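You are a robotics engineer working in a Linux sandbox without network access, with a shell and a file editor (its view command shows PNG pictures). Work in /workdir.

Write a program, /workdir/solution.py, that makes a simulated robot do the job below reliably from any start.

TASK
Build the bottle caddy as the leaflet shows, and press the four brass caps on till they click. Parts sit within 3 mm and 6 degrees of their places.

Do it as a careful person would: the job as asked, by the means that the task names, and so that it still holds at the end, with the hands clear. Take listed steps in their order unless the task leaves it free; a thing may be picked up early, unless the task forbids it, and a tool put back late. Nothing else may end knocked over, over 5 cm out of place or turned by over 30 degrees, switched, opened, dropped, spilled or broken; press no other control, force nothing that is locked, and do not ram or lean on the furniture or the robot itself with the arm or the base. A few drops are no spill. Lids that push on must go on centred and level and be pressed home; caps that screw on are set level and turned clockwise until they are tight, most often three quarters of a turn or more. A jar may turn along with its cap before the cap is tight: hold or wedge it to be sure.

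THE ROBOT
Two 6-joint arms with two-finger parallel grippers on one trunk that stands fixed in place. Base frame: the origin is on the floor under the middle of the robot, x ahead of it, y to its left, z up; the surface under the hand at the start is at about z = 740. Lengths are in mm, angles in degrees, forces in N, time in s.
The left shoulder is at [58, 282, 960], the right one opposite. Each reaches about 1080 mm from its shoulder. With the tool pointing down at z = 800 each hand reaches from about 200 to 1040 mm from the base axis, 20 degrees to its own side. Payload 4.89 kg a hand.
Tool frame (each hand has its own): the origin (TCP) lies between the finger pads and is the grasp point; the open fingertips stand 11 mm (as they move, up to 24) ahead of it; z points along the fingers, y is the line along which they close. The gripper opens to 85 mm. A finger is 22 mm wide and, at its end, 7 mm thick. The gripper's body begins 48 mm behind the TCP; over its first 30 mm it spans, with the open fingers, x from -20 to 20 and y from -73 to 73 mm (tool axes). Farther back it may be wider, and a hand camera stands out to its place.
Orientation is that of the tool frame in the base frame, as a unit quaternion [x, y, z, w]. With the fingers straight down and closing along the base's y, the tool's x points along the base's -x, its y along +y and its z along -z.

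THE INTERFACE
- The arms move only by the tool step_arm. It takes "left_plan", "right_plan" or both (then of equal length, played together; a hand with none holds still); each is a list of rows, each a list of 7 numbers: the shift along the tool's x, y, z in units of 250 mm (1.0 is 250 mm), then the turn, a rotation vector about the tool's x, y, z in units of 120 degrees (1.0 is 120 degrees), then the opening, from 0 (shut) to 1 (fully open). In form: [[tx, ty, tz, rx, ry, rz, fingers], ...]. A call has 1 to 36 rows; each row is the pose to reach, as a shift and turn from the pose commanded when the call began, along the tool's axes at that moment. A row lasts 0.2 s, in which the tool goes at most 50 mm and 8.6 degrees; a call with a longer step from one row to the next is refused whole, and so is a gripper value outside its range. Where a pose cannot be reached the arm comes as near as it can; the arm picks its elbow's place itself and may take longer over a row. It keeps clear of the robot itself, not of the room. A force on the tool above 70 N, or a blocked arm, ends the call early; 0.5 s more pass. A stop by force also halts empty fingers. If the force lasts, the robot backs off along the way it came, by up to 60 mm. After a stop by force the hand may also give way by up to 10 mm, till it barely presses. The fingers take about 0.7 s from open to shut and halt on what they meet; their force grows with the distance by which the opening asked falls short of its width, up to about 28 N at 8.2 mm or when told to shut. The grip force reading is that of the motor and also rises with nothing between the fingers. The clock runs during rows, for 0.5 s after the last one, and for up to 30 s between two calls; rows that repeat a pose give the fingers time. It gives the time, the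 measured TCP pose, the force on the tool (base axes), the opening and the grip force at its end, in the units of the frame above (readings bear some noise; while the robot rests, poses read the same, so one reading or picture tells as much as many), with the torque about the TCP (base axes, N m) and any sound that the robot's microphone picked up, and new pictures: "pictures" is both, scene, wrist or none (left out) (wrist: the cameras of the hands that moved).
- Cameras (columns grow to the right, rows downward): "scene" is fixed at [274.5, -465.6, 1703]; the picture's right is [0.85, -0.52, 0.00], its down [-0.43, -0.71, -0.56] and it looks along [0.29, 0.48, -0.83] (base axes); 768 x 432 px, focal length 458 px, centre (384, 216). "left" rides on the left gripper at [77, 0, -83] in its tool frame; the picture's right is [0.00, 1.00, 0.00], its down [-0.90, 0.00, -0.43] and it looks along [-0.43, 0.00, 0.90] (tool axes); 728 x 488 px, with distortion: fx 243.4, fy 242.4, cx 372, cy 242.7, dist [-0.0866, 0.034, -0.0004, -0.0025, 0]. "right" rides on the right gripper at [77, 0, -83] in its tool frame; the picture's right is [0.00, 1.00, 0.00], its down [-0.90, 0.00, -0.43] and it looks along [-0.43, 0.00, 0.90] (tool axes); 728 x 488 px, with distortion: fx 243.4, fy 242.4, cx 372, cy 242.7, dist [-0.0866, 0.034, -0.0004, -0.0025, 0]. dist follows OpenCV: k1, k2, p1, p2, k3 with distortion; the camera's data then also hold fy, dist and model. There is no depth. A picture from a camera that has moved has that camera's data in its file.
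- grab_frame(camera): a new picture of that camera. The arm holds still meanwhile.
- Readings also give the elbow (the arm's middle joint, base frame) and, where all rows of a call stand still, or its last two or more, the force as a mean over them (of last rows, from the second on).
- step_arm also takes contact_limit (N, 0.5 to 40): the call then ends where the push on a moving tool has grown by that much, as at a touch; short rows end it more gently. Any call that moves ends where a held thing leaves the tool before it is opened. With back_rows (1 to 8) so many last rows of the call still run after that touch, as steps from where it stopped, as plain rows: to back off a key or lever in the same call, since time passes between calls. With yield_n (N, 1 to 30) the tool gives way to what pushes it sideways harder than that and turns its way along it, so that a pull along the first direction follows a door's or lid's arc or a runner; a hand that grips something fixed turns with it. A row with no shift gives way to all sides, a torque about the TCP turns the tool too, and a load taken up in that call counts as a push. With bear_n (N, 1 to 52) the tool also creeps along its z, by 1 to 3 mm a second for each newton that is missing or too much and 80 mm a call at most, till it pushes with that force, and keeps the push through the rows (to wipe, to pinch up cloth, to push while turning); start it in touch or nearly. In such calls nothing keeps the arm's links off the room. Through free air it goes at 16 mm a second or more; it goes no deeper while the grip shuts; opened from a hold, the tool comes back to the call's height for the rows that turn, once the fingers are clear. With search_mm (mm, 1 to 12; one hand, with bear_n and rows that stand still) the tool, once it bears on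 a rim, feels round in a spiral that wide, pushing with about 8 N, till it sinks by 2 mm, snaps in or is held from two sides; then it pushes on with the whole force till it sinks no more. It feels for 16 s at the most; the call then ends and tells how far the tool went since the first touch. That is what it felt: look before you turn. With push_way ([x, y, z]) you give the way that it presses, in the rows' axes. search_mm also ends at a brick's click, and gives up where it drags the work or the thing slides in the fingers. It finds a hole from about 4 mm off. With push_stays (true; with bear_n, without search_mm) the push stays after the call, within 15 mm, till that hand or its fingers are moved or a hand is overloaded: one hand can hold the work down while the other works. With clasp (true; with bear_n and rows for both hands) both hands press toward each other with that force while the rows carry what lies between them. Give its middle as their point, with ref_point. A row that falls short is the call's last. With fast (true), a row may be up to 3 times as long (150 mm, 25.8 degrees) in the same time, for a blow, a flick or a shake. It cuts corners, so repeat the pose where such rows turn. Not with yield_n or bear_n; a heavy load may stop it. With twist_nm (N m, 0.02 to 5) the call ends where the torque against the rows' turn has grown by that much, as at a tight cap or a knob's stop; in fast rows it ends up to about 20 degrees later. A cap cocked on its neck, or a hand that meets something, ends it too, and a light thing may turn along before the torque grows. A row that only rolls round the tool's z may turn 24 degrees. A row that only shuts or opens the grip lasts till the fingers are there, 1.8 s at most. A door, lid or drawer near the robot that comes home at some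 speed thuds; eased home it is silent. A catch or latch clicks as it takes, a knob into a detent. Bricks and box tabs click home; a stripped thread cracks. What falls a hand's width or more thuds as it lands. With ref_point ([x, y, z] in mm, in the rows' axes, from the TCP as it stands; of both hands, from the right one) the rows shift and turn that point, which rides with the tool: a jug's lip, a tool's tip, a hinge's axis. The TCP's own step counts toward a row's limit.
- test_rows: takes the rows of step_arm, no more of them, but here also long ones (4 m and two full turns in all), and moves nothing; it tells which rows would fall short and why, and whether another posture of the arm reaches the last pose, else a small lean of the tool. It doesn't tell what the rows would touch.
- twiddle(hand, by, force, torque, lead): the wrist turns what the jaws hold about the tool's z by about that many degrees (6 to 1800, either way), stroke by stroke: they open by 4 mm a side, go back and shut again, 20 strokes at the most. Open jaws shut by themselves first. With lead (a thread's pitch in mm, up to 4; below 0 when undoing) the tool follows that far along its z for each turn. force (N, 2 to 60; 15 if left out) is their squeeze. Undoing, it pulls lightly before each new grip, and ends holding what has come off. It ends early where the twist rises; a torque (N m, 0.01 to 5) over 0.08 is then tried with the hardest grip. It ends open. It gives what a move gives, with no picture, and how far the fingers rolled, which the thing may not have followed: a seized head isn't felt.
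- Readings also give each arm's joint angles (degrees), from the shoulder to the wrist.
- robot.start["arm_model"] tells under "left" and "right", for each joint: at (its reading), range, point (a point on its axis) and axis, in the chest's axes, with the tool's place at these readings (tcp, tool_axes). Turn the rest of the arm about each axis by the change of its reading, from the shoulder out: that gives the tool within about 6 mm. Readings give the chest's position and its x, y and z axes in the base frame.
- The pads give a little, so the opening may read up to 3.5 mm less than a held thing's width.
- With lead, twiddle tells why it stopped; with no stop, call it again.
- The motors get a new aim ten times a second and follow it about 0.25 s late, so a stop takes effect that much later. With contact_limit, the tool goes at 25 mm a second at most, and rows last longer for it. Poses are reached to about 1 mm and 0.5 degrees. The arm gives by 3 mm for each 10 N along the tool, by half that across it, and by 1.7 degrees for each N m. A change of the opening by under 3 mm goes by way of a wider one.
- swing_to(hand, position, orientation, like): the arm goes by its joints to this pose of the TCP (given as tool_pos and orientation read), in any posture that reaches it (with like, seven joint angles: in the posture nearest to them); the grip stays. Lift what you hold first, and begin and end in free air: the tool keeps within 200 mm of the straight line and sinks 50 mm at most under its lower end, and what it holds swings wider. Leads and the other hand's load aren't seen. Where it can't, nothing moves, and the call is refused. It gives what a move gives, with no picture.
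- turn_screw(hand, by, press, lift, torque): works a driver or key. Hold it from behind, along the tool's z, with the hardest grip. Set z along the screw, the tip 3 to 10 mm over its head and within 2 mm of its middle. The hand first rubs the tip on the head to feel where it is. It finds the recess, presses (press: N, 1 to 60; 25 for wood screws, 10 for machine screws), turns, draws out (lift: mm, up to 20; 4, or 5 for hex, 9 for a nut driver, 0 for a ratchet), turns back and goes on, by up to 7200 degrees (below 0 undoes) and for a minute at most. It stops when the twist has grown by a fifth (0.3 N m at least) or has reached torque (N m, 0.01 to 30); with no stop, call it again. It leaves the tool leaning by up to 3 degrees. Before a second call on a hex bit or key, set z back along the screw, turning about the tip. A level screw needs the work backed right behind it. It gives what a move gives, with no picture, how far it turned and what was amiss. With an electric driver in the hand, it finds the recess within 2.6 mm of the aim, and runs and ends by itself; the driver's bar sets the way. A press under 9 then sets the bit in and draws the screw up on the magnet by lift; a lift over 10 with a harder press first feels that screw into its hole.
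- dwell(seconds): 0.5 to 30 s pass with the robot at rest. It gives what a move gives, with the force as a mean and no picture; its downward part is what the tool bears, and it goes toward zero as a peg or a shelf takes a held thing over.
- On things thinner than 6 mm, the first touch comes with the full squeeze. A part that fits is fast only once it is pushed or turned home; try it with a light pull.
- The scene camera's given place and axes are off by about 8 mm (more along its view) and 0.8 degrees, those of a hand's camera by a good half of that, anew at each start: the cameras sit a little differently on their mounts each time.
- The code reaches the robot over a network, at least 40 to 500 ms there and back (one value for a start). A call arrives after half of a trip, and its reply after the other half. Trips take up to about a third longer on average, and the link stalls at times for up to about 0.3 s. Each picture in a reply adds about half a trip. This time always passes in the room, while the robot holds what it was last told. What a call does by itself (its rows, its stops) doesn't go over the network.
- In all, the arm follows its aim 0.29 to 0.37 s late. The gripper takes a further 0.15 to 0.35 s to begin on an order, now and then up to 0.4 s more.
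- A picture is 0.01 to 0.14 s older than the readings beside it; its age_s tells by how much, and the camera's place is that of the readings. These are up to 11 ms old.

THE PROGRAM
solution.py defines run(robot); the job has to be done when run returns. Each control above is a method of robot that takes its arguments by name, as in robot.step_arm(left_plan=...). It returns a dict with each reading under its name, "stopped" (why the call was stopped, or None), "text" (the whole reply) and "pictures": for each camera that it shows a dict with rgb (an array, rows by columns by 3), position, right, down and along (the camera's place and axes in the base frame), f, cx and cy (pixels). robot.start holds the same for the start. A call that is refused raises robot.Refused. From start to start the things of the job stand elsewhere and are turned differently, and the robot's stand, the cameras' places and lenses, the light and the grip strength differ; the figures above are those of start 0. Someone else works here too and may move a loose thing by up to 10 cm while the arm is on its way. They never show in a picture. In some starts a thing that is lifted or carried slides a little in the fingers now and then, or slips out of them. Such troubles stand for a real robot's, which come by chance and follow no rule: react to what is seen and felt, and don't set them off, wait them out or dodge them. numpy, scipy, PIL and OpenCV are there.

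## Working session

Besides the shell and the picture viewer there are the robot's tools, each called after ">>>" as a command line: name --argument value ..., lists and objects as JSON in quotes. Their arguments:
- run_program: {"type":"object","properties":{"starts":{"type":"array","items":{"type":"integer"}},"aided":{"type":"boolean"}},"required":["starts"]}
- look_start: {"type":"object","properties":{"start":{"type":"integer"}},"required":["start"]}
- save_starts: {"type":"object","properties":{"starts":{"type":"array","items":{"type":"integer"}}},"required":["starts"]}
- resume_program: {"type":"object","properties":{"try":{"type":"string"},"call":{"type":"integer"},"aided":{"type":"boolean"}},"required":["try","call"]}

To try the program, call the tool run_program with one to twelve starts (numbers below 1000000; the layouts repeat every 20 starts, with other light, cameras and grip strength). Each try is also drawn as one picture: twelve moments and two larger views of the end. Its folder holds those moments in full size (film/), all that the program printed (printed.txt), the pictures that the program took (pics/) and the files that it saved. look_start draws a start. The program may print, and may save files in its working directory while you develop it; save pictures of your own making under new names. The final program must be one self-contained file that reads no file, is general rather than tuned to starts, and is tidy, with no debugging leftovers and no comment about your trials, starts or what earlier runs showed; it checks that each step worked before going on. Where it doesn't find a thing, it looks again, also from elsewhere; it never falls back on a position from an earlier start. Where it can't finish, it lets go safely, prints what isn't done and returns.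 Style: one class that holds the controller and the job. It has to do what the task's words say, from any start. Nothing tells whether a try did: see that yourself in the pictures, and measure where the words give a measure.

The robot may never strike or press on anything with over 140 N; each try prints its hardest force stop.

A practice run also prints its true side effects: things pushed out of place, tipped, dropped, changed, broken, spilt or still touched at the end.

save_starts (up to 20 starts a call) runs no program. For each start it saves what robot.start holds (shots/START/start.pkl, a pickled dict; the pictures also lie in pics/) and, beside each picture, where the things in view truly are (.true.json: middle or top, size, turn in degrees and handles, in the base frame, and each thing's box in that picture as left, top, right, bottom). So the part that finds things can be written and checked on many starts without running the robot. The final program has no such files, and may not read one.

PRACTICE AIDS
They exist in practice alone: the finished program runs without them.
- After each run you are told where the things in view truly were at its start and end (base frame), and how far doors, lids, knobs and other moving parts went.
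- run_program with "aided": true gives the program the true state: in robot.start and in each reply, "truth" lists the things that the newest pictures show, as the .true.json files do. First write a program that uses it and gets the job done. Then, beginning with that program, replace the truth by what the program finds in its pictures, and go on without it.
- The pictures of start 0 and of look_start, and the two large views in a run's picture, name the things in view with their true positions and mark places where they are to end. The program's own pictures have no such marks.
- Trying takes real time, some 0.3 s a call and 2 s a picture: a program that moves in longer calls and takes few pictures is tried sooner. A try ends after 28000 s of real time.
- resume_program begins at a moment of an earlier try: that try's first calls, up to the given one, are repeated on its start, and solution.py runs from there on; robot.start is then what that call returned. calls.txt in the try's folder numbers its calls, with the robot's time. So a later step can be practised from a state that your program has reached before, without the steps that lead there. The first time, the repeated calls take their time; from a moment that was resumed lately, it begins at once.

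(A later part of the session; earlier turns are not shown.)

```bash
cd /workdir && cat src/d_job.py
```

```text
    # ------------------------------------------------------------ finding

    def look_down(self, hand, spots):
        self.take_turn(hand)
        return [self.look(hand) for x, y in spots
                if any(self.travel(hand, self.within_reach(hand, hand_pose((x, y, z), pitch=-20))) for z in (1020, 1080))]

    def look_around(self, point):
        """Views of a spot from all sides."""
        views = []
        for hand in HANDS:
            self.take_turn(hand)
            for azimuth, distance in ((35, 170), (90, 220), (145, 170), (-90, 40)):
                tools = [self.within_reach(hand, looking_at(point, SIDE[hand] * azimuth, distance, rise)) for rise in (300, 360)]
                if any(self.room(hand, tool, self.obstacles()) > 30 and self.travel(hand, tool, 85) for tool in tools):
                    views.append(self.look(hand))
        return views

    def survey(self, shift=(0, 0)):
        return [view for hand in HANDS for view in self.look_down(hand, np.add(SURVEY[hand], shift))]

    def searches(self, thing, views):
        """Views with the area to search in them: those given, else some from above the place
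        where a thing was, and then views of the whole table from ever other places."""
        if views:
            yield views, WORK_AREA
        else:
            x, y, _ = thing.pose[:3, 3]
            spots = [(x + 30, y - 140), (x + 190, y), (x + 30, y + 140)]
            yield self.look_down("left" if y > 40 else "right", spots), ((x - 260, x + 260), (y - 260, y + 260))
        for shift in ((-60, 70), (50, -80), (0, 0)):
            yield self.survey(shift), WORK_AREA

    def sightings(self, thing, views, area):
        """The poses at which the views show such a thing, other than the known ones; the clearest first."""
        others, form, results = self.obstacles(), self.whole(thing), []
        variants = [pose((x, 0, 0), yaw) for x in (0, -37, 37) for yaw in (0, 180)] if thing.kind == "rack" else [pose()]
        for rank, guess in enumerate(candidates(thing.kind, views, area, others)):
            if thing.kind != "leaflet" and abs(yaw_of(inverse(thing.pose) @ guess)) > 90:
                guess = guess @ pose(yaw=180)
            near = clearest(views, placed(guess, thing.form.skin), others, 1 if self.table is None else 2)
            for variant in variants:
                found = fit(near, form, guess @ variant, (7, 7, 2 if self.table is None else 0.3, 0, 0, 2.5), others)
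                if found.support > SEEN and found.count > 15:
                    results.append((found.support - 0.03 * rank, shifted(found.pose, (0, 0, guess[2, 3] - found.pose[2, 3]))))
        poses = []
        for _, matrix in sorted(results, key=lambda result: -result[0]):
            if gap(placed(matrix, thing.form.skin), others) > -4:
                poses.append(matrix)
                others = others + bodies_of(thing.form, matrix)
        return poses

    def find(self, things, views=()):
        """Looks for those of some things that are lost, until all are found."""
        lost = [thing for thing in things if thing.lost]
        for views, area in self.searches(lost[0], views) if lost else ():
            for kind in dict.fromkeys(thing.kind for thing in lost):
                alike = [thing for thing in lost if thing.kind == kind]
                for thing, matrix in zip(alike, self.sightings(alike[0], views, area)):
                    self.put(thing, matrix)
            lost = [thing for thing in lost if thing.lost]
            if not lost:
                return
        if lost:
            raise RuntimeError("not found: " + ", ".join(thing.kind for thing in lost))

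    def calibration_views(self, hand):
        side, centre = SIDE[hand], self.base.pose[:3, 3]
        x, y, _ = centre - self.shoulder[hand]
        ahead = np.degrees(np.arctan2(y, x))
        views = []
        for yaw, pitch, across, distance in ((0, -15, 150, 220), (0, 25, 0, 190), (0, -15, -150, 220), (0, -38, 0, 180),
                                             (-90, -38, 0, 180), (-90, 0, 0, 110), (90, 0, 0, 110), (90, -38, 0, 180),
                                             (160, -10, 0, 150)):
            tool = hand_pose(centre, ahead + side * yaw, pitch) @ pose((-45, side * across, -distance))
            for lift in range(0, 150, 30):
                tried = self.within_reach(hand, raised(tool, lift), 10)
                if self.room(hand, tried, self.obstacles()) >= 35 and self.travel(hand, tried):
                    views.append(self.look(hand))
                    break
        return views

    def calibrate_camera(self, hand):
        """Finds how a camera sits on its hand. Returns the views that it took."""
        for _ in range(3):
            self.find([self.base])
            self.take_turn(hand)
            views = self.calibration_views(hand)
            found = calibrate(views, self.base.pose, self.obstacles(self.base)) if len(views) > 4 else None
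            if found and np.sort(found.supports)[0] > 0.35 and np.median(found.supports) > 0.6:
                self.mount[hand], self.base.pose = found.mount, found.pose
                return views
            self.base.lost = True
        raise RuntimeError(f"the {hand} camera could not be calibrated")

    def turn_posts(self, views):
        """Finds which way the grooves of the posts face; they are all packed alike."""
        posts, merits = self.of_kind("post"), np.zeros(4)
        for post in posts:
            others = self.obstacles(post)
            near = clearest(views, placed(post.pose, post.form.skin), others, 3)
            merits += [fit(near, post.form, post.pose @ pose(yaw=90 * k), (2, 2, 0.5, 0.5, 0.5, 2), others).support
                       for k in range(4)]
        for post in posts:
            post.pose = post.pose @ pose(yaw=90 * merits.argmax())

    def take_stock(self):
        """Finds all things and calibrates both cameras."""
        views = self.survey()
        self.find(self.furniture.values(), views)
        views += self.calibrate_camera("right") + self.calibrate_camera("left")
        for view in views:
            view.camera = view.tool @ self.mount[view.hand]
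        for thing in (self.furniture[kind] for kind in ("leaflet", "rack", "stand")):
            near = clearest(views, placed(thing.pose, thing.form.skin), self.obstacles(*self.group(thing)), 3)
            self.measure(thing, near, (6, 6, 0, 0, 0, 1))
        self.turn_posts(views)
        self.table = ()
        self.find(self.things, views)
        self.table = solid(np.concatenate([placed(thing.pose, thing.form.skin) for thing in self.things]))

    # ------------------------------------------------------------ measuring

    def measure(self, thing, views, spread, point=(0, 0, 0), widen=1):
        """Refines a thing's pose from some views, and tells whether they bear it out. spread holds
        about a point of the thing, and is widened by a factor if the fit is poor."""
        form, others, pivot = self.whole(thing), self.obstacles(*self.group(thing)), thing.pose @ pose(point)
        found = fit(views, form, thing.pose, spread, others, pivot)
        if found.support < 0.7 and widen > 1:
            wider = fit(views, form, thing.pose, np.multiply(spread, widen), others, pivot)
            found = wider if wider.support > found.support + 0.1 else found
        self.last_fit = found
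        seen = found.support > (SEEN if len(self.group(thing)) == 1 else SEEN - 0.12)
        if seen:
            self.put(thing, found.pose)
        return seen

    def measure_base(self, views):
        return self.measure(self.base, views, (2, 2, 0, 0, 0, 1), widen=4)

    def post_watcher(self, hand, goal):
        """Brings the free hand to where its camera sees best how the other one's load goes to a goal."""
        part, watcher, choices = self.load[hand], OTHER[hand], []
        some = part.form.skin[::len(part.form.skin) // 60 + 1]
        points = np.r_[placed(part.pose, some), placed(goal, some)]
        bodies = self.obstacles() + self.hand_bodies(hand)
        for azimuth, rise in product(range(30, 151, 20), (120, 220)):
            tool = looking_at(points.mean(0), SIDE[watcher] * azimuth, 300, rise)
            if self.spare_reach(watcher, tool) > 10 and self.room(watcher, tool, self.surroundings(watcher)) > 30:
                eye = (tool @ MOUNT)[:3, 3]
                facing = abs(self.tool[hand][:3, 1] @ (eye - points.mean(0))) / length(eye - points.mean(0))
                choices.append(((0.3 + facing) * (1 - hidden(eye, points, bodies, -1).mean()), tool))
        return any(self.travel(watcher, tool, 85) for _, tool in sorted(choices, key=lambda choice: -choice[0])[:4])

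    def measure_grip(self, views, part, tool, widen):
        """Where a part sits between the pads; they leave it three ways to slide."""
        bare = [SimpleNamespace(**{**vars(view), "hands": view.fingers}) for view in views]
        spread = np.array([2.0 * widen, 0.2, 2.0 * widen, 0.2, 2.0 * widen, 0.2])
        return fit(bare, part.form, tool @ part.grip, spread, self.obstacles(), tool)

    def update_grip(self, hand, own_view=None):
        """Follows the load if it has slid. The hand's own camera sees it edge on, and counts for little."""
        part, views = self.load[hand], [own_view or self.look(hand), self.look(OTHER[hand])]
        views[0] = SimpleNamespace(**{**vars(views[0]), "weight": 0.03})
        found = self.measure_grip(views, part, self.tool[hand], 1)
        if found.support < 0.8:
            wider = self.measure_grip(views, part, self.tool[hand], 4)
            found = wider if wider.support > found.support + 0.1 else found
        grip = inverse(self.tool[hand]) @ found.pose
        change = offset(np.eye(4), grip @ inverse(part.grip))
        if found.support > SEEN and max(abs(change[0]) / 1.0, abs(change[2]) / 1.5, abs(change[4]) / 0.8) > 1:
            part.grip, part.pose = grip, found.pose

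    def anchors(self, kind, seat):
        """The built parts that a part is to slide into or onto, each with the point of it that counts."""
        if kind == "handle":
            return [(divider, (0, 0, 77)) for divider in self.of_kind("divider")]
        if kind in ("divider", "post"):
            return []
        posts = sorted(self.of_kind("post"), key=lambda post: length(post.seat[:2, 3] - seat[:2, 3]))
        height = POST_HEIGHT if "side" in kind else DOWEL_TOP
        return [(post, (0, 0, height)) for post in posts[:1 if kind == "cap" else 2]]

    def goal_for(self, kind, seat):
        """A seat's pose in the room, moved to suit the way that its anchors really stand."""
        goal, anchors = self.base.pose @ seat, self.anchors(kind, seat)
        if not anchors:
            return goal
        meant = np.array([placed(self.base.pose @ thing.seat, point) for thing, point in anchors])
        real = np.array([placed(thing.pose, point) for thing, point in anchors])
        headings = [np.angle(complex(*(points[-1] - points[0])[:2]), deg=True) for points in (meant, real)]
        return shifted(goal, (real - meant).mean(0) * (1, 1, 0)) @ pose(yaw=wrapped(headings[1] - headings[0]))

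    # ------------------------------------------------------------ planning

    def opening_for(self, part):
        return HANDLING[part.kind].thickness + (16 if part.kind in ("post", "cap") else 14)

    def cost_at(self, hand, tool, opening, bodies, lift):
        """How awkward it is to hold the hand at a pose and above it; infinite if it cannot be done."""
        spare = min(self.spare_reach(hand, raised(tool, height)) for height in (0, lift))
        if spare < 2:
            return np.inf
        points = gripper_shape(round(opening)).skin
        room = min(gap(placed(raised(tool, height), points), bodies, 25) for height in (0, 30, 70))
        if room < 0.5:
            return np.inf
        return (self.wrist_turn(hand, tool) / 90) ** 2 + 20 / spare + 25 / room

    def holds(self, part, place, grasps, bodies=None):
        """The ways to take hold of a part at a place, with the fingers well open or, in a tight spot, barely."""
        bodies = self.obstacles(part) if bodies is None else bodies
        for hand, grasp in product(HANDS, grasps):
            for opening, penalty in ((self.opening_for(part), 0), (HANDLING[part.kind].thickness + 6, 6)):
                depth = depth_of(part.form, grasp)
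                cost = self.cost_at(hand, levelled(place) @ grasp, opening, bodies, depth + 15) + penalty + 400 / depth
                if cost < np.inf:
                    yield SimpleNamespace(part=part, hand=hand, grasp=grasp, opening=opening, cost=cost)

    def plan(self, holds, goal, turns, lift):
        """The handiest of some holds for bringing a part to a pose, in one of some turns; or None."""
        costs, plans = {}, []
        for hold, turn in product(holds, turns):
            tool = goal @ pose(yaw=turn) @ hold.grasp
            key = (hold.hand, *(tool[:3].round(1) + 0.0).flat)
            if key not in costs:
                costs[key] = self.cost_at(hold.hand, tool, self.opening_for(hold.part), self.obstacles(hold.part), lift)
            if costs[key] < np.inf:
                plans.append(SimpleNamespace(**{**vars(hold), "cost": hold.cost + costs[key], "turn": pose(yaw=turn)}))
        return min(plans, key=lambda plan: plan.cost, default=None)

    def plan_seat(self, part, place, seat):
        how = HANDLING[part.kind]
        return self.plan(self.holds(part, place, how.grasps), self.base.pose @ seat, how.symmetry, how.entry + 15)

    def walled_in(self, part, place):
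        """Whether the finished caddy would keep both hands from a part at a place on the table."""
        bodies = bodies_of(SHAPES["finished caddy"], self.base.pose)
        bodies += [body for thing in self.furniture.values() for body in bodies_of(thing.form, thing.pose)]
        return all(hold.cost > 12 + 400 / depth_of(part.form, hold.grasp) for hold in self.holds(part, place, HANDLING[part.kind].grasps, bodies))

    def free_places(self, part):
        """Where a part can be left: empty places of its store, else on the table; those midway between the arms first."""
        how, others = HANDLING[part.kind], [thing for thing in self.things if thing is not part]
        if how.store:
            places = [self.furniture[how.store].pose @ place for kind, place in STOCK[how.store]
                      if HANDLING[kind].thickness == how.thickness]
        else:
            places = [pose((x, y, TABLE), yaw) for x in range(360, 760, 25) for y in range(-400, 400, 25)
                      for yaw in ((0,) if part.kind == "cap" else (0, 90, 45, 135))]
        bodies = self.obstacles(part)
        for place in sorted(places, key=lambda place: length(place[:2, 3] - (500, 0))):
            if how.store:
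                if all(length(thing.pose[:3, 3] - place[:3, 3]) > 8 for thing in others):
                    yield place
            else:
                points = placed(raised(place, 1), part.form.skin)
                if encloses(self.table, points) and gap(points, bodies) > 30 and not self.walled_in(part, place):
                    yield place

    # ------------------------------------------------------------ handling

    def grasp_pose(self, part, grasp):
        """The hand's pose for a grasp; a part that leans is taken as if it stood straight under it."""
        return pose(placed(part.pose, grasp[:3, 3]), yaw_of(part.pose)) @ pose(-grasp[:3, 3]) @ grasp

    def sight(self, hand, part, grasp, opening):
        """Comes down over a part and measures it from two heights."""
        top = (0, 0, part.form.skin[:, 2].max())
        spread = (3, 3, 0.5, 0, 0, 0) if part.kind == "cap" else (3, 3, 0.5, 1, 0.3, 2) if part.holder else (3, 3, 0.5, 0, 0, 2)
        views = []
        for height in depth_of(part.form, grasp) + np.array([85, 30]):
            above = [self.within_reach(hand, raised(self.grasp_pose(part, grasp), height + more)) for more in (0, 30)]
            self.go(hand, *above, opening=opening)
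            views.append(self.look(hand))
            seen = self.measure(part, views, spread, top, widen=3)
            if not seen and (len(views) == 2 or not part.holder and self.last_fit.count > 15):
                (part.holder or part).lost = True
                raise RuntimeError("it is not where it was")

    def pick(self, plan):
        hand, part, grasp, how = plan.hand, plan.part, plan.grasp, HANDLING[plan.part.kind]
        self.take_turn(hand)
        self.sight(hand, part, grasp, plan.opening)
        hover = max(22, depth_of(part.form, grasp) + 5)
        self.settle(hand, raised(self.grasp_pose(part, grasp), hover))
        blocked = self.move(hand, raised(self.aim[hand], -hover), contact_limit=5)
        if not blocked:
            self.grip(hand, 0)
        if blocked or abs(self.width[hand] - how.thickness + 0.7) > 2.5:
            self.release(hand, plan.opening)
            raise RuntimeError("the fingers did not get hold of it")
        lift = max(35, how.entry + 12) if part.holder is self.base else 35
        slid = offset(self.tool[hand], part.pose @ grasp) * (1, 0, 1, 0, 1, 0)
        part.grip = nudge(slid) @ inverse(grasp)
        part.holder, self.load[hand] = None, part
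        self.move(hand, raised(self.aim[hand], lift), step=12)

    def release(self, hand, opening):
        """Lets go, at first only by a crack so that the part comes to rest upright, and withdraws."""
        if self.load[hand]:
            self.load[hand].grip = None
            self.load[hand] = None
        self.play(hand, [self.aim[hand]] * 6, self.width[hand] + 3.5)
        self.grip(hand, opening)
        self.move(hand, raised(self.aim[hand], 70), step=20)

    def beside(self, hand, tool, across, back=0):
        """Poses to either side of a pose."""
        return [self.within_reach(hand, tool @ pose((0, side * across, -back))) for side in (-1, 1)]

    def aim_at(self, hand, seat):
        """Carries the load to its seat, and measures the caddy and the grip from there."""
        part = self.load[hand]
        anchors, views = self.anchors(part.kind, seat), []
        for across, height in ((70, 70), (0, 22)):
            tool = raised(self.goal_for(part.kind, seat), HANDLING[part.kind].entry + height) @ inverse(part.grip)
            choices = sorted(self.beside(hand, tool, across), reverse=bool(anchors),
                             key=lambda choice: length(choice[:2, 3] - self.base.pose[:2, 3]))
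            self.go(hand, *choices, self.within_reach(hand, raised(tool, 15)))
            views.append(self.look(hand))
            if not self.measure_base(views) and self.last_fit.count > 100:
                self.move(hand, self.within_reach(hand, raised(self.aim[hand], 100)))
                self.base.lost = True
                raise RuntimeError("the base is not where it was")
            for thing, point in anchors:
                self.measure(thing, views, (1, 1, 0.05, 0.7, 0.7, 1), point)
        goal = self.goal_for(part.kind, seat)
        self.post_watcher(hand, goal)
        self.update_grip(hand, views[-1])
        return goal

    def height_over(self, hand, goal):
        return self.load[hand].pose[2, 3] - goal[2, 3]

    def lower(self, hand, goal, height, speed, push=4):
        """Lowers the load toward a height over its goal. Tells whether a push stopped it."""
        drop = self.height_over(hand, goal) - height
        return drop > 0 and bool(self.move(hand, raised(self.aim[hand], -drop), step=speed / 5, contact_limit=push))

    def wiggle(self, hand, radius):
        """Presses lightly and goes round in small circles. Returns the push that is left."""
        centre = raised(self.aim[hand], min(0, self.tool[hand][2, 3] - 1.5 - self.aim[hand][2, 3]))
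        angles = np.linspace(0, 3.5 * np.pi, 21) if radius else []
        circles = [shifted(centre, radius * min(1, 0.3 + a / 4) * np.array([np.cos(a), np.sin(a), 0])) for a in angles]
        self.play(hand, circles + [centre] * 4)
        return self.force[hand][2]

    def rock_in(self, hand, goal, aside):
        """Sets a short rail between the long ones, one end after the other, each drawn clear of its shoulder."""
        stops = [shifted(goal @ pose((along, 0, height), pitch=pitch), 3 * np.asarray(aside)) @ inverse(self.load[hand].grip)
                 for along, height, pitch in ((-2.5, 12, 2.2), (-2.5, 7.5, 2.2), (2.5, 7.5, 2.2), (2.5, 3.5, 0))]
        if not self.move(hand, *stops, step=1.2, turn=0.7, contact_limit=8):
            self.move(hand, raised(goal, 3) @ inverse(self.load[hand].grip), step=2)

    def slide_in(self, hand, goal, entry, aside):
        """Lowers the load until it rests at its goal, or on a rim that wiggling does not clear. Once
        it is in its guides it is kept a little aside, away from the parts that it has to pass."""
        self.play(hand, [self.aim[hand]] * 3)
        free = self.force[hand][2]
        for _ in range(7):
            if not self.lower(hand, goal, entry - 5, 6):
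                if length(aside) and self.load[hand].kind == "short rail":
                    self.rock_in(hand, goal, aside)
                elif length(aside):
                    self.move(hand, shifted(self.aim[hand], aside))
                aside = (0, 0, 0)
                if not self.lower(hand, goal, 3, 15):
                    self.lower(hand, goal, -6, 6)
            if self.clicked or self.height_over(hand, goal) < 1.5:
                return
            if all(self.wiggle(hand, radius) - free > 1.5 or self.clicked for radius in (0, 1.5, 2.8)):
                return

    def misfit(self, part, goal):
        """How far a part is from a goal at its middle, and how far too high at its highest corner."""
        errors = placed(inverse(goal) @ part.pose, part.form.corners) - part.form.corners
        return length(errors.mean(0)), errors[:, 2].max()

    def insert(self, hand, goal, entry, aside=(0, 0, 0), click=False):
        """Brings the load down to its goal; where it meets a rim, it is lifted and tried a little aside."""
        part, height = self.load[hand], entry
        self.clicked = False
        for along, across in ((0, 0), (0, 0), (0, 1.2), (0, -1.2), (1.5, 0), (-1.5, 0)):
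            self.settle(hand, raised(goal @ pose((along, across, 0)), height + 3) @ inverse(part.grip))
            self.slide_in(hand, goal, height, aside)
            for push in (7, 10) if click else ():
                if not self.clicked and self.height_over(hand, goal) < 5:
                    self.lower(hand, goal, -8, 4, push)
            if not self.clicked and abs(self.height_over(hand, goal)) > 2.2:
                self.update_grip(hand)
            rise = self.misfit(part, goal)[1]
            if self.clicked if click else rise < 3:
                return
            height = entry if click or rise > entry - 12 else rise + 2
            self.move(hand, raised(self.aim[hand], max(4, height + 6 - self.height_over(hand, goal))))
        self.move(hand, raised(self.aim[hand], entry + 12 - self.height_over(hand, goal)), step=10)
        raise RuntimeError("it did not go in")

    def put_down(self, hand, place):
        part = self.load[hand]
        store = HANDLING[part.kind].store
        self.go(hand, raised(place, STORE_DEPTH[store] + 22) @ inverse(part.grip))
        self.post_watcher(hand, place)
        self.update_grip(hand)
        self.insert(hand, place, STORE_DEPTH[store])
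        self.release(hand, self.opening_for(part))
        part.pose, part.holder = place, self.furniture.get(store)

    def empty_hands(self):
        """Puts down what a hand still holds, so that it can be gripped afresh."""
        for hand, part in self.load.items():
            for place in self.free_places(part) if part else ():
                bodies, opening = self.obstacles(), self.opening_for(part)
                places = [place @ pose(yaw=turn) for turn in HANDLING[part.kind].turns]
                costs = [self.cost_at(hand, each @ inverse(part.grip), opening, bodies, 50) for each in places]
                if min(costs) < np.inf:
                    self.put_down(hand, places[np.argmin(costs)])
                    break
            if self.load[hand]:
                raise RuntimeError("there is no place to put it down")

    # ------------------------------------------------------------ the job

    def relay(self, part, seat=None):
        """Moves a part to a free place; with a seat, to one from which a hand can take it there."""
        how = HANDLING[part.kind]
        choices = [list(self.holds(part, part.pose, grasps)) for grasps in (how.grasps, SPARE_GRASPS.get(part.kind, ()))]
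        for place in islice(self.free_places(part), 40) if any(choices) else ():
            if seat is None or self.plan_seat(part, place, seat):
                for plan in filter(None, (self.plan(holds, place, how.turns, 50) for holds in choices)):
                    self.pick(plan)
                    self.put_down(plan.hand, place @ plan.turn)
                    return True
        return False

    def make_room(self):
        """Moves parts away from the base while they can still be got at."""
        for part in self.things:
            if part.kind in SEATS and part.holder is None and self.walled_in(part, part.pose):
                self.relay(part)

    def choose(self, kind, seat):
        """The handiest plan for a seat. A part that is there already, but sits badly, goes first."""
        parts = [part for part in self.of_kind(kind) if part.seat is None]
        parts = [part for part in parts if part.holder is self.base] or parts
        for last_try in (False, True):
            plans = [plan for plan in (self.plan_seat(part, part.pose, seat) for part in parts) if plan]
            if plans:
                return min(plans, key=lambda plan: plan.cost)
            if last_try or not any(self.relay(part, seat) for part in parts):
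                raise RuntimeError("no hand can bring it to its place")

    def sits_well(self, hand, part, seat):
        """Looks at a part that has been let go: with the watching hand, and if need be from two more sides."""
        spread = (1.5, 1.5, 1.5, 0, 0, 0) if part.kind == "cap" else (1.5, 1.0, 2, 1.2, 1.2, 0.7)
        views = [self.look(OTHER[hand])]
        for tool in [None] + self.beside(hand, self.aim[hand], 90, 30):
            if tool is not None:
                self.take_turn(hand)
                if not self.travel(hand, tool):
                    continue
                views.append(self.look(hand))
            self.measure_base(views)
            if self.measure(part, views, spread, (0, 0, part.form.corners[:, 2].max()), widen=4):
                distance, rise = self.misfit(part, self.base.pose @ seat)
                if distance < 2.8 and rise < 3.3:
                    return True
        return False

    def install(self, kind, seat):
        """Brings a part to a seat, and checks that it sits there."""
        self.empty_hands()
        self.find(self.things)
        self.make_room()
        plan = self.choose(kind, seat)
        hand, part, seat = plan.hand, plan.part, seat @ plan.turn
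        self.pick(plan)
        goal = self.aim_at(hand, seat)
        outward = (goal[:3, 3] - self.base.pose[:3, 3]) * (1, 1, 0)
        aside = 0.8 * outward / length(outward) if "side" in kind or "rail" in kind else (0, 0, 0)
        self.insert(hand, goal, HANDLING[kind].entry, aside, click=kind == "cap")
        self.release(hand, self.opening_for(part))
        part.pose, part.holder = goal, self.base
        if kind == "cap" and not self.clicked or not self.sits_well(hand, part, seat):
            raise RuntimeError("it does not sit well")
        part.seat = seat

    def persist(self, name, step, *arguments):
        """Does a step, and begins it anew where it went wrong. Tells whether it got done."""
        for _ in range(5):
            try:
                step(*arguments)
                return True
            except (RuntimeError, self.robot.Refused) as trouble:
                print(f"{name}: {trouble}")
        return False

    def build(self):
        """Takes the leaflet's steps in their order, as far as they succeed."""
        if not self.persist("finding the parts", self.take_stock):
            return
        for kind, seats in SEATS.items():
            for seat in sorted(seats, key=lambda seat: -length((self.base.pose @ seat)[:3, 3] - self.shoulder["right"])):
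                if not self.persist(kind, self.install, kind, seat):
                    return

    def finish(self):
        """Lets go, takes the hands away and tells what is not done."""
        self.persist("letting go", self.empty_hands)
        for hand in HANDS:
            self.persist("parking", self.park, hand)
        left = [thing.kind for thing in self.things if thing.kind in SEATS and thing.seat is None]
        print("Not done, still to be fitted: " + ", ".join(left) if left else "The caddy is built and all four caps clicked.")
```

```bash
cd /workdir && cat src/dev_log.py src/dev_drop.py src/z_run.py; cat scratch/mock.py; cat scratch/mockall.sh scratch/notes.sh scratch/log.sh
```

```text
import pickle as _pickle, time as _time, traceback as _tb
def _K(t): return {'corner post':'post','slotted divider':'divider','handle board':'handle','caddy base':'base','post cap':'cap'}.get(t['name'],t['name'])
def _P(t): return pose((*t['centre'][:2],t['foot_top_z'][0]+(13 if 'post' in t['name'] else 20 if 'base' in t['name'] else 0)),t['yaw'])
def _f(a,n=1): return '['+' '.join('%.*f'%(n,x) for x in np.ravel(a))+']'
class Dev(CaddyBuilder):
    def __init__(self, robot):
        self.metas=[]; self.tag=''; self.truth=None; self.goal=None; self.states={}; self.notes=[]
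        np.set_printoptions(precision=2,suppress=True,linewidth=200)
        super().__init__(robot)
    def note(self,*a):
        print('!!',self.reply['time'],self.tag,*a)
    def look(self,hand):
        r=self.robot.grab_frame(camera=hand); self.truth=r.get('truth')
        if r.get('heard'): self.note('heard in look',r['heard'])
        return self.view_of(hand,r['pictures'][hand])
    def view_of(self,hand,picture):
        v=super().view_of(hand,picture)
        m={k:x for k,x in vars(v).items() if k!='rgb'}; m['tag']=self.tag; m['time']=self.reply['time']; m['width']=self.width[hand]; m['truth']=self.truth
        m['things']=[(t.kind,t.pose,t.grip,t.seat) for t in self.things]; m['holders']=[(t.holder and t.holder.number,t.lost) for t in self.things]
        v.index=len(self.metas); self.metas.append(m)
        print('  view',v.index,hand)
        self.check_truth(hand)
        return v
    def read(self,reply):
        if reply.get('heard') and reply['heard']!='snap': self.note('heard',reply['heard'],reply['time'])
        if reply['stopped'] and 'as much as was asked' not in reply['stopped']: self.note('stopped',reply['stopped'],_f(reply['left_tool_pos']),_f(reply['right_tool_pos']),reply['left_gripper_width'],reply['right_gripper_width'])
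        super().read(reply)
    def play(self,hand,poses,opening=None,**o):
        r=super().play(hand,poses,opening,**o)
        extra={k:v for k,v in self.reply.items() if not k.startswith(('left','right','chest','stopped')) and k not in('text','pictures','truth','time','stopped','arm_model')}
        rel=''
        if self.goal is not None and self.load[hand]: rel='rel '+_f(offset(self.goal,self.load[hand].pose),1)
        print('   ',hand[0],self.reply['time'],len(poses),_f(self.tool[hand][:3,3]),'yaw %.1f'%yaw_of(self.tool[hand]@DOWN),'d',_f(self.tool[hand][:3,3]-poses[-1][:3,3]),'F',_f(self.force[hand]),'T',_f(self.torque[hand],2),'w',self.width[hand],rel,('CONTACT' if r and 'as much as was asked' in r else r) or '',extra or '',o.get('contact_limit',''))
        if r=='the pose was not reached': self.note('not reached',_f(self.tool[hand][:3,3]-poses[-1][:3,3]),_f(self.force[hand]))
        return r
    def route(self,hand,target):
        t=_time.time();r=super().route(hand,target)
        if r is None or _time.time()-t>3: print('  route',hand,_f(target[:3,3]),r and len(r),'%.1fs'%(_time.time()-t))
        return r
    def sightings(self,thing,views,area):
        r=super().sightings(thing,views,area)
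        print('  sightings',thing.kind,[_f((*m[:2,3],yaw_of(m)),0) for m in r]); return r
    def survey(self,shift=(0,0)):
        if self.metas: self.note('survey',shift)
        return super().survey(shift)
    def measure(self,thing,views,spread,point=(0,0,0),**k):
        b=thing.pose;r=super().measure(thing,views,spread,point,**k); f=self.last_fit
        print('  measure',thing.kind,thing.number,'d',_f(offset(b@pose(point),f.pose@pose(point))),'n %d sup %.2f'%(f.count,f.support),_f(f.parts,2),'' if r else 'UNSEEN',
              'vs seat '+_f(offset(self.base.pose@thing.seat@pose(point),f.pose@pose(point))) if thing.seat is not None else '')
        return r
    def measure_grip(self,views,part,tool,widen):
        f=super().measure_grip(views,part,tool,widen)
        print('  grip d',_f(offset(np.eye(4),inverse(tool)@f.pose@inverse(part.grip))),'n %d sup %.2f'%(f.count,f.support),_f(f.parts,2))
        return f
    def update_grip(self,hand,*a):
        b=self.load[hand].grip; super().update_grip(hand,*a)
        if self.load[hand].grip is not b: self.note('slid',_f(offset(np.eye(4),self.load[hand].grip@inverse(b))[[0,2,4]]))
        self.check_truth(hand,'after update')
    def check_truth(self,hand,tag=''):
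        L=self.load[hand]
        if L and self.truth:
            c=placed(L.pose,(L.form.skin.min(0)+L.form.skin.max(0))/2)
            T=sorted((t for t in self.truth if _K(t)==L.kind),key=lambda t:length(c-t['centre']))
            if T and length(c-T[0]['centre'])<35: print('     truth of load in tool axes',_f(self.tool[hand][:3,:3].T@(T[0]['centre']-c)),'tilt',T[0].get('tilt'),'own tilt %.1f'%tilt_of(L.pose),tag)
    def post_watcher(self,hand,goal):
        r=super().post_watcher(hand,goal)
        if not r: self.note('no watcher')
        return r
    def record_drop(self,part):
        self.tag='drop'; self.note('DROPPED',part.kind,'last at',_f(part.pose[:3,3]))
        self.read(self.robot.dwell(seconds=2)); x,y,_=part.pose[:3,3]
        for h in HANDS: self.move(h,self.within_reach(h,raised(self.aim[h],60)))
        for h in HANDS:
            self.look_down(h,[(x+30,y-120),(x+180,y),(x+30,y+120)]); self.take_turn(h)
            for az in (70,130):
                if self.travel(h,self.within_reach(h,looking_at(np.array([x,y,770.]),SIDE[h]*az,220,300))): self.look(h)
            for t in self.truth or ():
                if _K(t)==part.kind: self.note('truth',t['centre'],t['yaw'],t['tilt'],t['foot_top_z'])
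    def insert(self,hand,goal,*a,**k):
        self.goal=goal; print('  INSERT',self.load[hand].kind); t=self.reply['time']
        try: super().insert(hand,goal,*a,**k)
        finally: self.goal=None
        print('  INSERTED %.0f'%(self.reply['time']-t))
    def slide_in(self,hand,goal,*a):
        super().slide_in(hand,goal,*a)
        if self.height_over(hand,goal)>3 and not self.clicked: self.note('stuck at %.1f'%self.height_over(hand,goal))
    def relay(self,part,seat=None):
        self.note('relay',part.kind,'early' if seat is None else ''); return super().relay(part,seat)
    def calibrate_camera(self,hand):
        self.tag='cal'; r=super().calibrate_camera(hand)
        print('mount',hand,_f(offset(MOUNT,self.mount[hand]),2),'base',_f(self.base.pose[:3,3],2),yaw_of(self.base.pose)); return r
    def take_stock(self):
        self.tag='survey'; super().take_stock()
        for t in self.things: print('  thing',t.number,t.kind,_f((*t.pose[:3,3],yaw_of(t.pose))))
    def install(self,kind,seat):
        self.tag=kind; print('== INSTALL',kind,_f(seat[:3,3],0),'t',self.reply['time'])
        self.states[self.reply['time']]=_pickle.dumps(dict(shoulder=self.shoulder,table=self.table,mount=self.mount,aim=self.aim,opening=self.opening,twists=self.twists,
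            load={h:p and p.number for h,p in self.load.items()},
            things=[{**{k:v for k,v in vars(t).items() if k!='form'},'holder':t.holder and t.holder.number} for t in self.things]))
        try: return super().install(kind,seat)
        except RuntimeError as e:
            self.note('TROUBLE',e)
            if 'slipped' in str(e):
                self.record_drop([t for t in self.things if t.lost][0]); raise KeyError('drop')
            raise
    def save(self):
        _pickle.dump(self.metas,open('metas.pkl','wb')); _pickle.dump(self.states,open('states.pkl','wb'))
        print('='*3200)
    def restore(self,blob):
        st=_pickle.loads(blob)
        for k in ('mount','aim','opening','twists','table','shoulder'): setattr(self,k,st[k])
        for t,d in zip(self.things,st['things']):
            vars(t).update(d); t.form=SHAPES[t.kind]; t.holder=None if d['holder'] is None else self.things[d['holder']]
        self.load={h:None if n is None else self.things[n] for h,n in st['load'].items()}
        self.take_stock=lambda:None
        inst=self.install
        self.install=lambda kind,seat: any(t.kind==kind and t.seat is not None and length(t.seat[:3,3]-seat[:3,3])<2 for t in self.things) or inst(kind,seat)

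def run(robot):
    if 'STATE' in globals():
        import base64,zlib
        robot.start=dict(robot.start); robot.start.update(robot.dwell(seconds=0.5)); robot.start.setdefault('arm_model',{h:{'point':[[60,s*420,0]]} for h,s in (('left',1),('right',-1))})
    c=Dev(robot)
    if 'STATE' in globals(): c.restore(zlib.decompress(base64.b64decode(STATE)))
    try: c.build(); c.finish()
    except KeyError as e: print('!! end',e,'' if 'drop' in str(e) else _tb.format_exc())
    except Exception: print('!!',_tb.format_exc())
    finally: c.save()

class Drop(Dev):
    def sample_reach(self,rng):
        out=[]
        for k in range(130):
            hand=HANDS[k%2]
            p=np.array([rng.uniform(300,800),rng.uniform(-550,600),rng.uniform(770,1050)])
            if k%4<2: p[1]=SIDE[hand]*rng.uniform(-600,-100)
            tilt=rng.choice([0,20,45,45,65]); az=rng.uniform(-180,180)
            T=pose(p,az,tilt)@pose(yaw=rng.uniform(-180,180))@DOWN
            if self.spare_reach(hand,T)<0 and 58+SIDE[hand]*self.heading(hand,T)>0 and rng.random()<0.8: continue
            L=self.line(hand,self.aim[hand],T,400,50)
            rows=[[*map(float,s[:3]/250),*map(float,s[3:]/120),1.0] for s in (offset(self.aim[hand],x) for x in L)]
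            try: r=self.robot.test_rows(**{hand+'_plan':rows})
            except self.robot.Refused as e: r={'text':'REFUSED '+str(e)}
            out.append((hand,T,L,dict(self.aim),r))
        _pickle.dump(out,open('reach.pkl','wb'))
    def drop(self,kind,rng):
        seats=[s for s in SEATS[kind] if not any(t.seat is not None and t.kind==kind and length(t.seat[:3,3]-s[:3,3])<2 for t in self.things)]
        seat=seats[rng.integers(len(seats))]; self.tag='carry'
        plan=self.choose(kind,seat); hand,part=plan.hand,plan.part
        self.pick(plan)
        tool=raised(self.base.pose@seat@plan.turn,HANDLING[kind].entry+70)@inverse(part.grip)
        stops=next(filter(None,(self.route(hand,t) for t in sorted(self.beside(hand,tool,70),reverse=kind not in('post','divider'),key=lambda c:length(c[:2,3]-self.base.pose[:2,3])))))
        poses=[]
        for s in stops: poses+=self.line(hand,poses[-1] if poses else self.aim[hand],s,40)+[s]
        poses=poses[:30]; k=int(rng.uniform(0,0.9)*len(poses)); poses+=poses[-1:]*3
        steps=[offset(self.aim[hand],t) for t in poses]
        rows=[[*map(float,s[:3]/250),*map(float,s[3:]/120),0.0 if i<k else 0.7] for i,s in enumerate(steps) if length(s[3:])<170]
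        part.grip=self.load[hand]=None; part.lost=True; a=part.pose[:3,3].copy()
        self.read(self.robot.step_arm(**{hand+'_plan':rows},pictures='none')); self.aim[hand]=self.tool[hand]; self.opening[hand]=60
        mid=(a+self.tool[hand][:3,3])/2; mid[2]=770
        self.tag='drop'; self.note('DROPPED',kind,part.number,'row',k,'of',len(rows),'from',_f(a,0),'to',_f(self.tool[hand][:3,3],0),'views from',len(self.metas))
        self.move(hand,self.within_reach(hand,raised(self.aim[hand],60)))
        self.look_around(mid)
        seen={}
        for m in self.metas[-8:]:
            for t in m['truth'] or ():
                if _K(t)==kind and not any(o.kind==kind and not o.lost and length(placed(o.pose,o.form.skin.mean(0))-t['centre'])<12 for o in self.things): seen[tuple(np.round(t['centre'],-1))]=t
        for t in seen.values(): self.note('truth',t['centre'],t['yaw'],t['tilt'],t['foot_top_z'])
    def build(self):
        self.take_stock()
        seed=int(abs(self.base.pose[0,3])*100); rng=np.random.default_rng(seed)
        self.sample_reach(rng)
        stage=int(self.base.pose[0,3]*10)%3
        for kind in ('divider','post')[:stage]:
            for seat in SEATS[kind]: self.persist(kind,self.install,kind,seat)
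        kinds=[['cap','short rail','post','divider'],['cap','long rail','post','short side'],['cap','long rail',rng.choice(['short side','long side','handle'])]][stage]
        for kind in kinds:
            try: self.drop(kind,rng)
            except (RuntimeError,StopIteration) as e: self.note('failed',kind,e); self.empty_hands()
    def finish(self): pass
Dev=Drop


def run(robot):
    builder = CaddyBuilder(robot)
    builder.build()
    builder.finish()
from off import *
import solution as S,time,io,contextlib
from scipy.spatial.transform import Rotation as R
class Robot:
    class Refused(Exception): pass
    def __init__(s,n):
        s.start=pickle.load(open(f'/workdir/shots/{n}/start.pkl','rb')); s.r=dict(s.start); s.t=0; s.n=n
        s.T={}
        for h in S.HANDS:
            s.T[h]=S.pose(s.r[h+'_tool_pos']); s.T[h][:3,:3]=R.from_quat(s.r[h+'_orientation']).as_matrix()
        s.thick={'left':0,'right':0}
    def step_arm(s,pictures=None,**k):
        for h in S.HANDS:
            if h+'_plan' in k:
                rows=np.array(k[h+'_plan']); prev=np.eye(4); assert 1<=len(rows)<=36
                for row in rows:
                    n=S.nudge(np.r_[row[:3]*250,row[3:6]*120]); d=S.offset(prev,n); prev=n
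                    assert S.length(d[:3])<=50 and S.length(d[3:])<=8.6,d
                s.T[h]=s.T[h]@n; s.t+=0.2*len(rows)+0.8
                s.r[h+'_tool_pos']=s.T[h][:3,3].copy(); s.r[h+'_orientation']=R.from_matrix(s.T[h][:3,:3]).as_quat()
                s.r[h+'_gripper_width']=max(rows[-1,6]*85,s.thick[h])
        s.r['time']=round(s.t,1); s.r['stopped']=None
        return dict(s.r)
    def grab_frame(s,camera):
        C=s.T[camera]@S.MOUNT; p=dict(s.start['pictures'][camera]); p.update(right=C[:3,0],down=C[:3,1],along=C[:3,2]); s.t+=0.3
        return {'pictures':{camera:p}}
S.fit=lambda views,form,guess,spread,*a,**k: SimpleNamespace(pose=guess,parts=np.ones(4),count=100,support=1.0)
S.calibrate=lambda views,base,o: (print('NCAL',len(views)),SimpleNamespace(mount=S.MOUNT,pose=base,supports=[1]))[1]
class M(S.Dev):
    def sightings(s,thing,views,area):
        T=truth(s.robot.n); k=thing.kind; x,y,_=[t for t in T if 'handle' in t['name']][0]['centre']
        if k=='rack': return [S.pose((x,y-111,740),90)]
        if k=='stand': return [S.pose((x,y-617,740))]
        if k=='leaflet': return [S.pose((x+245,y-532,740))]
        if k!='cap': return [S._P(t) for t in T if S._K(t)==k]
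        rnd=np.random.default_rng(SEED); out=[]
        while len(out)<4:
            p=S.pose((rnd.uniform(330,760),rnd.uniform(-480,60),740))
            if S.gap(S.placed(p,thing.form.skin),s.obstacles()+[b for q in out for b in S.bodies_of(thing.form,q)],60)>25: out.append(p)
        return out
    def turn_posts(s,v):
        for p in s.of_kind('post'): p.pose=p.pose@S.pose(yaw=90)
    def pick(s,plan):
        hand,part=plan.hand,plan.part
        s.robot.thick[hand]=S.HANDLING[part.kind].thickness; s.log.append(part.kind[0]+part.kind.split()[-1][0]+':'+hand[0]); return super().pick(plan)
    def insert(s,hand,goal,*a,**k):
        s.move(hand,goal@S.inverse(s.load[hand].grip)); s.clicked=True
SEED=1
if __name__=='__main__':
  for n in map(int,sys.argv[1:]):
    SEED=n; r=Robot(n%20);c=M(r);c.log=[];t=time.time();out=io.StringIO()
    with contextlib.redirect_stdout(out): c.build(); c.finish()
    txt=out.getvalue()
    L=[' '.join(l.split()[2:]) for l in txt.split('\n') if l.startswith('!!')]
    open(f'mock{n}.txt','w').write(txt)
    print(n,'%.0fs cpu'%(time.time()-t),'sim %.0f'%r.t,len(c.metas),txt.strip().split('\n')[-1][:8],txt.count('route'),L,flush=True)
cd /workdir/scratch
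(python3 mock.py 0 1 2 3 4 5 6 7 8 9 2>&1 | grep -v -i 'warn\|nanmedian' > m1.txt &  python3 mock.py 10 11 12 13 14 15 16 17 18 19 2>&1 | grep -v -i 'warn\|nanmedian' > m2.txt; wait); cat m1.txt m2.txt | cut -c1-${1:-330}
# usage: notes.sh run-number
for d in /workdir/runs/$1_start*; do echo "--- $(basename $d): $(grep -v '^====' $d/printed.txt | tail -1 | cut -c1-70)"; grep '^!!' $d/printed.txt | cut -c4-${2:-200} | grep -v 'relay long side'; done
# usage: log.sh run from-pattern count
sed -e "s/stopped in row \([0-9]*\) ([a-z]* hand): the force on the tool changed.*/CONTACT \1/" -e 's/^ *//' -e 's/ err \[[^]]*\]//' -e 's/ yaw [-0-9.]*//' /workdir/runs/$1/printed.txt | grep -v '^====' 
```

```bash
cd /workdir && cat scratch/src_v4/b2_design.py | sed -n 18,70p; cat scratch/t22.py scratch/t23.py scratch/drops.py scratch/off.py; ls runs | tail -60 | tr '\n' ' '
```

```text
    "short side": [pose((side * POST_X, 0, 0), 90) for side in (-1, 1)],
    "handle": [pose()],
    "long rail": [pose((0, side * POST_Y, POST_HEIGHT)) for side in (-1, 1)],
    "short rail": [pose((side * POST_X, 0, POST_HEIGHT), 90) for side in (-1, 1)],
    "cap": [pose((x, y, POST_HEIGHT + RAIL_HEIGHT)) for x, y in CORNERS],
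}


def handling(thickness, place, heights, entry, store=None, turns=(0, 180), symmetry=(0, 180)):
    """How a kind of part is held and fitted. place lies along the part, from its middle toward the
    camera; entry is the height over its seat at which it meets its hole, groove or pin. It can be
    gripped and stored in each of the turns, and fits its seat in each turn of its symmetry."""
    grasps = [pose(yaw=turn) @ hand_pose((-place, 0, height)) for turn in turns for height in heights]
    return SimpleNamespace(thickness=thickness, grasps=grasps, entry=entry, store=store, turns=turns, symmetry=symmetry)


AROUND = tuple(range(0, 360, 30))
HANDLING = {
    "divider": handling(6, 0, (63, 73), GROOVE_DEPTH, "rack"),
    "post": handling(24, 0, [76], TENON, "stand", turns=(0, 90, 180, 270), symmetry=[0]),
    "long side": handling(6, 10, [75], POST_HEIGHT, "rack"),
    "short side": handling(6, 0, [75], POST_HEIGHT, "rack"),
    "handle": handling(9, 0, [166], 89, "rack"),
    "long rail": handling(24, 15, [25.5], DOWEL_TOP - POST_HEIGHT),
    "short rail": handling(24, 32, [25.5], DOWEL_TOP - POST_HEIGHT - 8),
    "cap": handling(20, 0, [26], DOWEL_TOP - POST_HEIGHT - RAIL_HEIGHT, turns=AROUND, symmetry=AROUND),
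}
STORE_DEPTH = {"rack": 21.0, "stand": TENON, None: 0.0}
# Grasps that only serve to get a part out of a tight spot.
SPARE_GRASPS = {
    "long side": [pose(yaw=turn) @ hand_pose((-100 * end, 0, 84), pitch=45 * end) for turn in (0, 180) for end in (-1, 1)],
    "long rail": [hand_pose((place, 0, 26.5), turn) for turn in (0, 180) for place in (-90, -55, 55, 90)],
    "short rail": [hand_pose((place, 0, 26.5), turn) for turn in (0, 180) for place in (-58, 0, 58)],
    "cap": [hand_pose((0, 0, 5.5), turn, -20) @ pose((0, 0, -24)) for turn in AROUND],
}

PARKED = {"left": hand_pose((420, 520, 1050)), "right": hand_pose((420, -520, 1050))}
SURVEY = {"left": [(520, 130), (720, 340), (560, 640), (450, 400)],
          "right": [(720, -380), (720, -90), (440, -90), (440, -380)]}
WORK_AREA = ((250, 1050), (-620, 660))
SEEN = 0.45
from drops import *
import time
D=drops()
def known_of(d):
    v=d.views[-1]; L=[]
    for (k,P,G,seat),(h,lost) in zip(v.things,v.holders):
        if G is None and not lost and not (h is not None and v.holders[h][1]): L.append((S.SHAPES[k],P))
    return S.compound(L)
if __name__=='__main__':
  sel=[int(a) for a in sys.argv[1:]] or range(len(D))
  ims=[]
  for i in sel:
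    d=D[i]
    if d.kind=='cap': continue
    t=time.time(); known=known_of(d); form=S.SHAPES[d.kind]
    E,votes=S.strange_edges(d.views,known); t1=time.time()
    F=S.strays(d.views,form,E,votes,known); t2=time.time()
    mid=(form.skin.min(0)+form.skin.max(0))/2
    out=[]
    for f in F:
        e=min((S.length(S.placed(f.pose,mid)-t[0]),S.tilt_of(f.pose)-t[2]) for t in d.truth)
        out.append('%.0f,%.0f°:%.2f/%d '%(*e,f.support,f.count))
    print(i,d.run[-2:],d.kind,len(E),'%.1fs %.1fs'%(t1-t,t2-t1),' '.join(out),flush=True)
    if len(sel)<6:
        c=d.truth[-1][0]
        for v in S.clearest(d.views,c[None]+np.random.uniform(-30,30,(30,3)),known.solids,3):
            p=np.clip(S.project(v,c[None])[0][0],(120,90),(608,398)).astype(int)
            im=overlay(S,v,[(form,F[0].pose)],known.solids,2,(p[0]-120,p[1]-90,p[0]+120,p[1]+90)); dr=ImageDraw.Draw(im)
            for e in E[:150]: dr.line([tuple(x) for x in (S.project(v,e)[0]-p+(120,90))*2],fill=(255,0,0))
            ims.append(im)
  if ims: montage(ims,3)
from t22 import *
ims=[]
for i,d in enumerate(D):
    if d.kind!='cap': continue
    t=time.time(); known=known_of(d); form=S.SHAPES['cap']; F=S.stray_caps(d.views,form,known)
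    print(i,d.run[-2:],'%.1fs'%(time.time()-t),[(f.pose[:3,3].round().tolist(),round(S.tilt_of(f.pose)),round(float(f.support),2),int(f.count)) for f in F])
    f=F[0]; c=S.placed(f.pose,(0,0,9))
    print('    ',[round(float(S.best_fit(d.views,form,[S.pose(c)@T@S.pose((0,0,-9))],known.solids).support),2) for T in [S.pose(),S.pose(pitch=180)]+[S.pose(yaw=y,pitch=90) for y in range(0,360,45)]])
from off import *
import solution as S, os
def drops(prefix='011'):
    out=[]
    for r in sorted(glob.glob(f'/workdir/runs/{prefix}_*')):
        name=os.path.basename(r); V=views(name); cur=None
        for l in open(r+'/printed.txt'):
            m=re.match(r'!! \S+ drop DROPPED (.*?) (\d+) row.*from \[(.*?)\] to \[(.*?)\] views from (\d+)',l)
            if m:
                k=int(m[5]); vs=[]
                while k<len(V) and V[k].tag=='drop': vs.append(V[k]); k+=1
                cur=SimpleNamespace(run=name,kind=m[1],number=int(m[2]),start=np.array(m[3].split(),float),end=np.array(m[4].split(),float),views=vs,truth=[]); out.append(cur)
            m=re.match(r'!! \S+ drop truth (\[.*?\]) (\S+) (\S+)',l)
            if m and cur: cur.truth.append((np.array(eval(m[1])),float(m[2]),float(m[3])))
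    return out
if __name__=='__main__':
    kinds=sys.argv[1].split(',')
    ims=[]
    for d in drops():
        if not any(k in d.kind for k in kinds): continue
        c=d.truth[-1][0] if d.truth else np.r_[(d.start+d.end)[:2]/2,760]
        def merit(v):
            p,ok=S.project(v,c[None]); return ok[0]*(not S.hidden(v.camera[:3,3],c[None],v.hands,25)[0])/(300+np.linalg.norm(p[0]-(364,200)))
        v=max(d.views,key=merit); p=S.project(v,c[None])[0][0]; p=np.clip(p,(150,110),(578,378))
        im=Image.fromarray(v.rgb).crop((int(p[0]-150),int(p[1]-110),int(p[0]+150),int(p[1]+110))).resize((390,286),Image.BICUBIC)
        ImageDraw.Draw(im).text((3,3),f'{d.run[-2:]} {d.kind}',fill=(255,255,0)); ims.append(im)
    montage(ims,4)
import sys,glob,pickle,json,re,importlib
sys.path.insert(0,'/workdir')
import numpy as np,cv2
from PIL import Image,ImageDraw
from types import SimpleNamespace
np.set_printoptions(precision=2,suppress=True,linewidth=200)
def views(run):
    run='/workdir/runs/'+run
    M=pickle.load(open(run+'/metas.pkl','rb'))
    files={h:sorted(glob.glob(f'{run}/pics/*_{h}.png'),key=lambda f:int(f.split('/')[-1].split('_')[0])) for h in('left','right')}
    out=[]
    class V(SimpleNamespace):
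        def __getattr__(s,k):
            if k=='rgb': s.rgb=np.array(Image.open(s.file).convert('RGB')); return s.rgb
            raise AttributeError(k)
    k={'left':0,'right':0}
    cnt={h:sum(m['hand']==h for m in M) for h in k}
    for h in k: k[h]=len(files[h])-cnt[h]
    for i,m in enumerate(M):
        v=V(**m);v.index=i;v.file=files[m['hand']][k[m['hand']]];k[m['hand']]+=1;out.append(v)
    return out
def truth(start):
    T=json.load(open(f'/workdir/shots/{start%20}/pics/000_scene.true.json'))['things']; return T
def overlay(S,view,items,others=(),scale=1,crop=None):
    im=Image.fromarray(view.rgb)
    crop=crop or (0,0,728,488)
    im=im.crop(crop);im=im.resize((int(im.width*scale),int(im.height*scale)),Image.BICUBIC);d=ImageDraw.Draw(im)
    for k,(form,T) in enumerate(items):
        e=S.visible_edges(view,form,T,others)
        for u,v in (e.pixels-crop[:2]+0.5)*scale: d.rectangle([u-.5,v-.5,u+.4,v+.4],fill=[(0,255,0),(255,0,255),(0,255,255),(255,0,0)][k%4])
    return im
def montage(ims,cols,path='/workdir/scratch/a.png'):
    ims=[Image.fromarray(i) if isinstance(i,np.ndarray) else i for i in ims]
    w=max(i.width for i in ims);h=max(i.height for i in ims)
    M=Image.new('RGB',(w*cols,h*((len(ims)+cols-1)//cols)))
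    for k,i in enumerate(ims): M.paste(i,((k%cols)*w,(k//cols)*h))
    M.save(path)
002_start0 003_start0 004_start0 005_start0 005_start13 005_start4 006_start0 006_start15 006_start2 006_start4 007_start2 008_start0 009_start21 009_start29 009_start33 009_start38 010_start41 010_start43 010_start45 010_start46 010_start47 010_start48 010_start50 010_start51 010_start52 010_start54 010_start56 010_start57 011_start60 011_start61 011_start62 011_start63 011_start64 011_start65 011_start66 011_start67 011_start69 011_start72 011_start75 011_start78 
```

```bash
cd /workdir && grep -h '^!!' runs/010_*/printed.txt | grep -i 'stopped\|slid\|heard\|DROPPED\|slipped' | cut -c1-260 | head -50
```

```text
!! 539.0 long side slid [-0.4 -0.5 2.5]
!! 561.6 long side slid [1.8 -1.9 -0.7]
!! 668.2 long side slid [0.6 -0.7 -1.2]
!! 674.1 long side slid [3.3 3.3 -0.0]
!! 876.7 handle slid [1.1 -0.4 -0.2]
!! 1057.1 short rail slid [-1.5 0.2 4.3]
!! 1257.6 cap slid [0.9 0.3 0.8]
!! 1302.5 cap slid [2.1 1.3 -1.9]
!! 442.1 post slid [0.4 1.6 -1.0]
!! 174.5 divider slid [-1.3 -0.7 -0.0]
!! 226.3 divider slid [0.6 -7.0 -0.4]
!! 266.8 divider slid [0.2 16.8 -0.0]
!! 312.1 divider slid [-1.1 -0.8 0.1]
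!! 513.7 post slid [-1.7 11.2 2.1]
!! 261.6 post slid [-0.6 -0.1 1.2]
!! 415.0 post slid [-0.1 3.6 0.2]
!! 634.0 short side slid [-0.2 8.3 0.5]
!! 687.3 short side slid [-1.4 -0.5 0.3]
!! 736.9 handle slid [0.2 2.9 -0.1]
!! 774.4 long rail heard thud 777.5
!! 774.4 long rail stopped stopped in row 13 (right hand): the held thing left the tool; the commanded pose is now the measured one [419.6 518.6 1048.6] [527.5 -278.2 1013.4] 22.8 0.0
!! 777.5 long rail TROUBLE it slipped out of the fingers
!! 777.5 drop DROPPED long rail last at [542.3 -277.0 985.2]
!! 654.0 handle slid [1.4 -0.4 -0.2]
!! 667.9 handle slid [-0.5 -2.8 -0.5]
!! 819.6 long rail slid [1.3 -1.2 -4.8]
!! 844.0 long rail slid [1.5 -0.2 -3.5]
!! 173.3 divider slid [-0.5 -1.7 -0.3]
!! 229.7 divider slid [-2.1 -1.5 0.2]
!! 287.4 post slid [-1.8 -0.2 0.1]
!! 305.7 post slid [1.1 -0.3 -1.6]
!! 344.7 post slid [-0.4 -0.3 0.8]
!! 431.5 post slid [-1.0 -0.5 0.6]
!! 481.8 long side slid [-1.1 0.7 0.4]
!! 1118.5 cap slid [-1.3 1.2 1.6]
!! 1163.3 cap slid [0.5 0.7 -1.0]
!! 188.2 divider TROUBLE it slipped out of the fingers
!! 188.2 drop DROPPED divider last at [561.5 294.8 781.0]
!! 191.2 drop stopped stopped in row 1 (left hand): the held thing left the tool; the commanded pose is now the measured one [559.4 295.0 860.3] [417.6 -518.3 1047.7] 0.0 85.2
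!! 169.2 divider slid [0.1 -1.7 0.2]
!! 197.4 divider slid [-0.0 -0.4 1.0]
!! 228.3 divider slid [-0.3 -0.4 0.9]
!! 368.5 post slid [-0.1 -0.1 0.8]
!! 554.6 long side slid [-0.1 5.6 1.1]
!! 613.7 long side slid [0.0 -1.6 0.8]
!! 697.3 short side slid [-1.1 -0.3 -0.0]
!! 790.5 handle TROUBLE it slipped out of the fingers
!! 790.5 drop DROPPED handle last at [610.7 418.7 783.8]
!! 793.2 drop stopped stopped in row 1 (left hand): the held thing left the tool; the commanded pose is now the measured one [613.1 418.4 975.6] [418.2 -517.3 1045.1] 0.0 85.3
!! 245.8 divider slid [-1.3 -0.9 -0.6]
```

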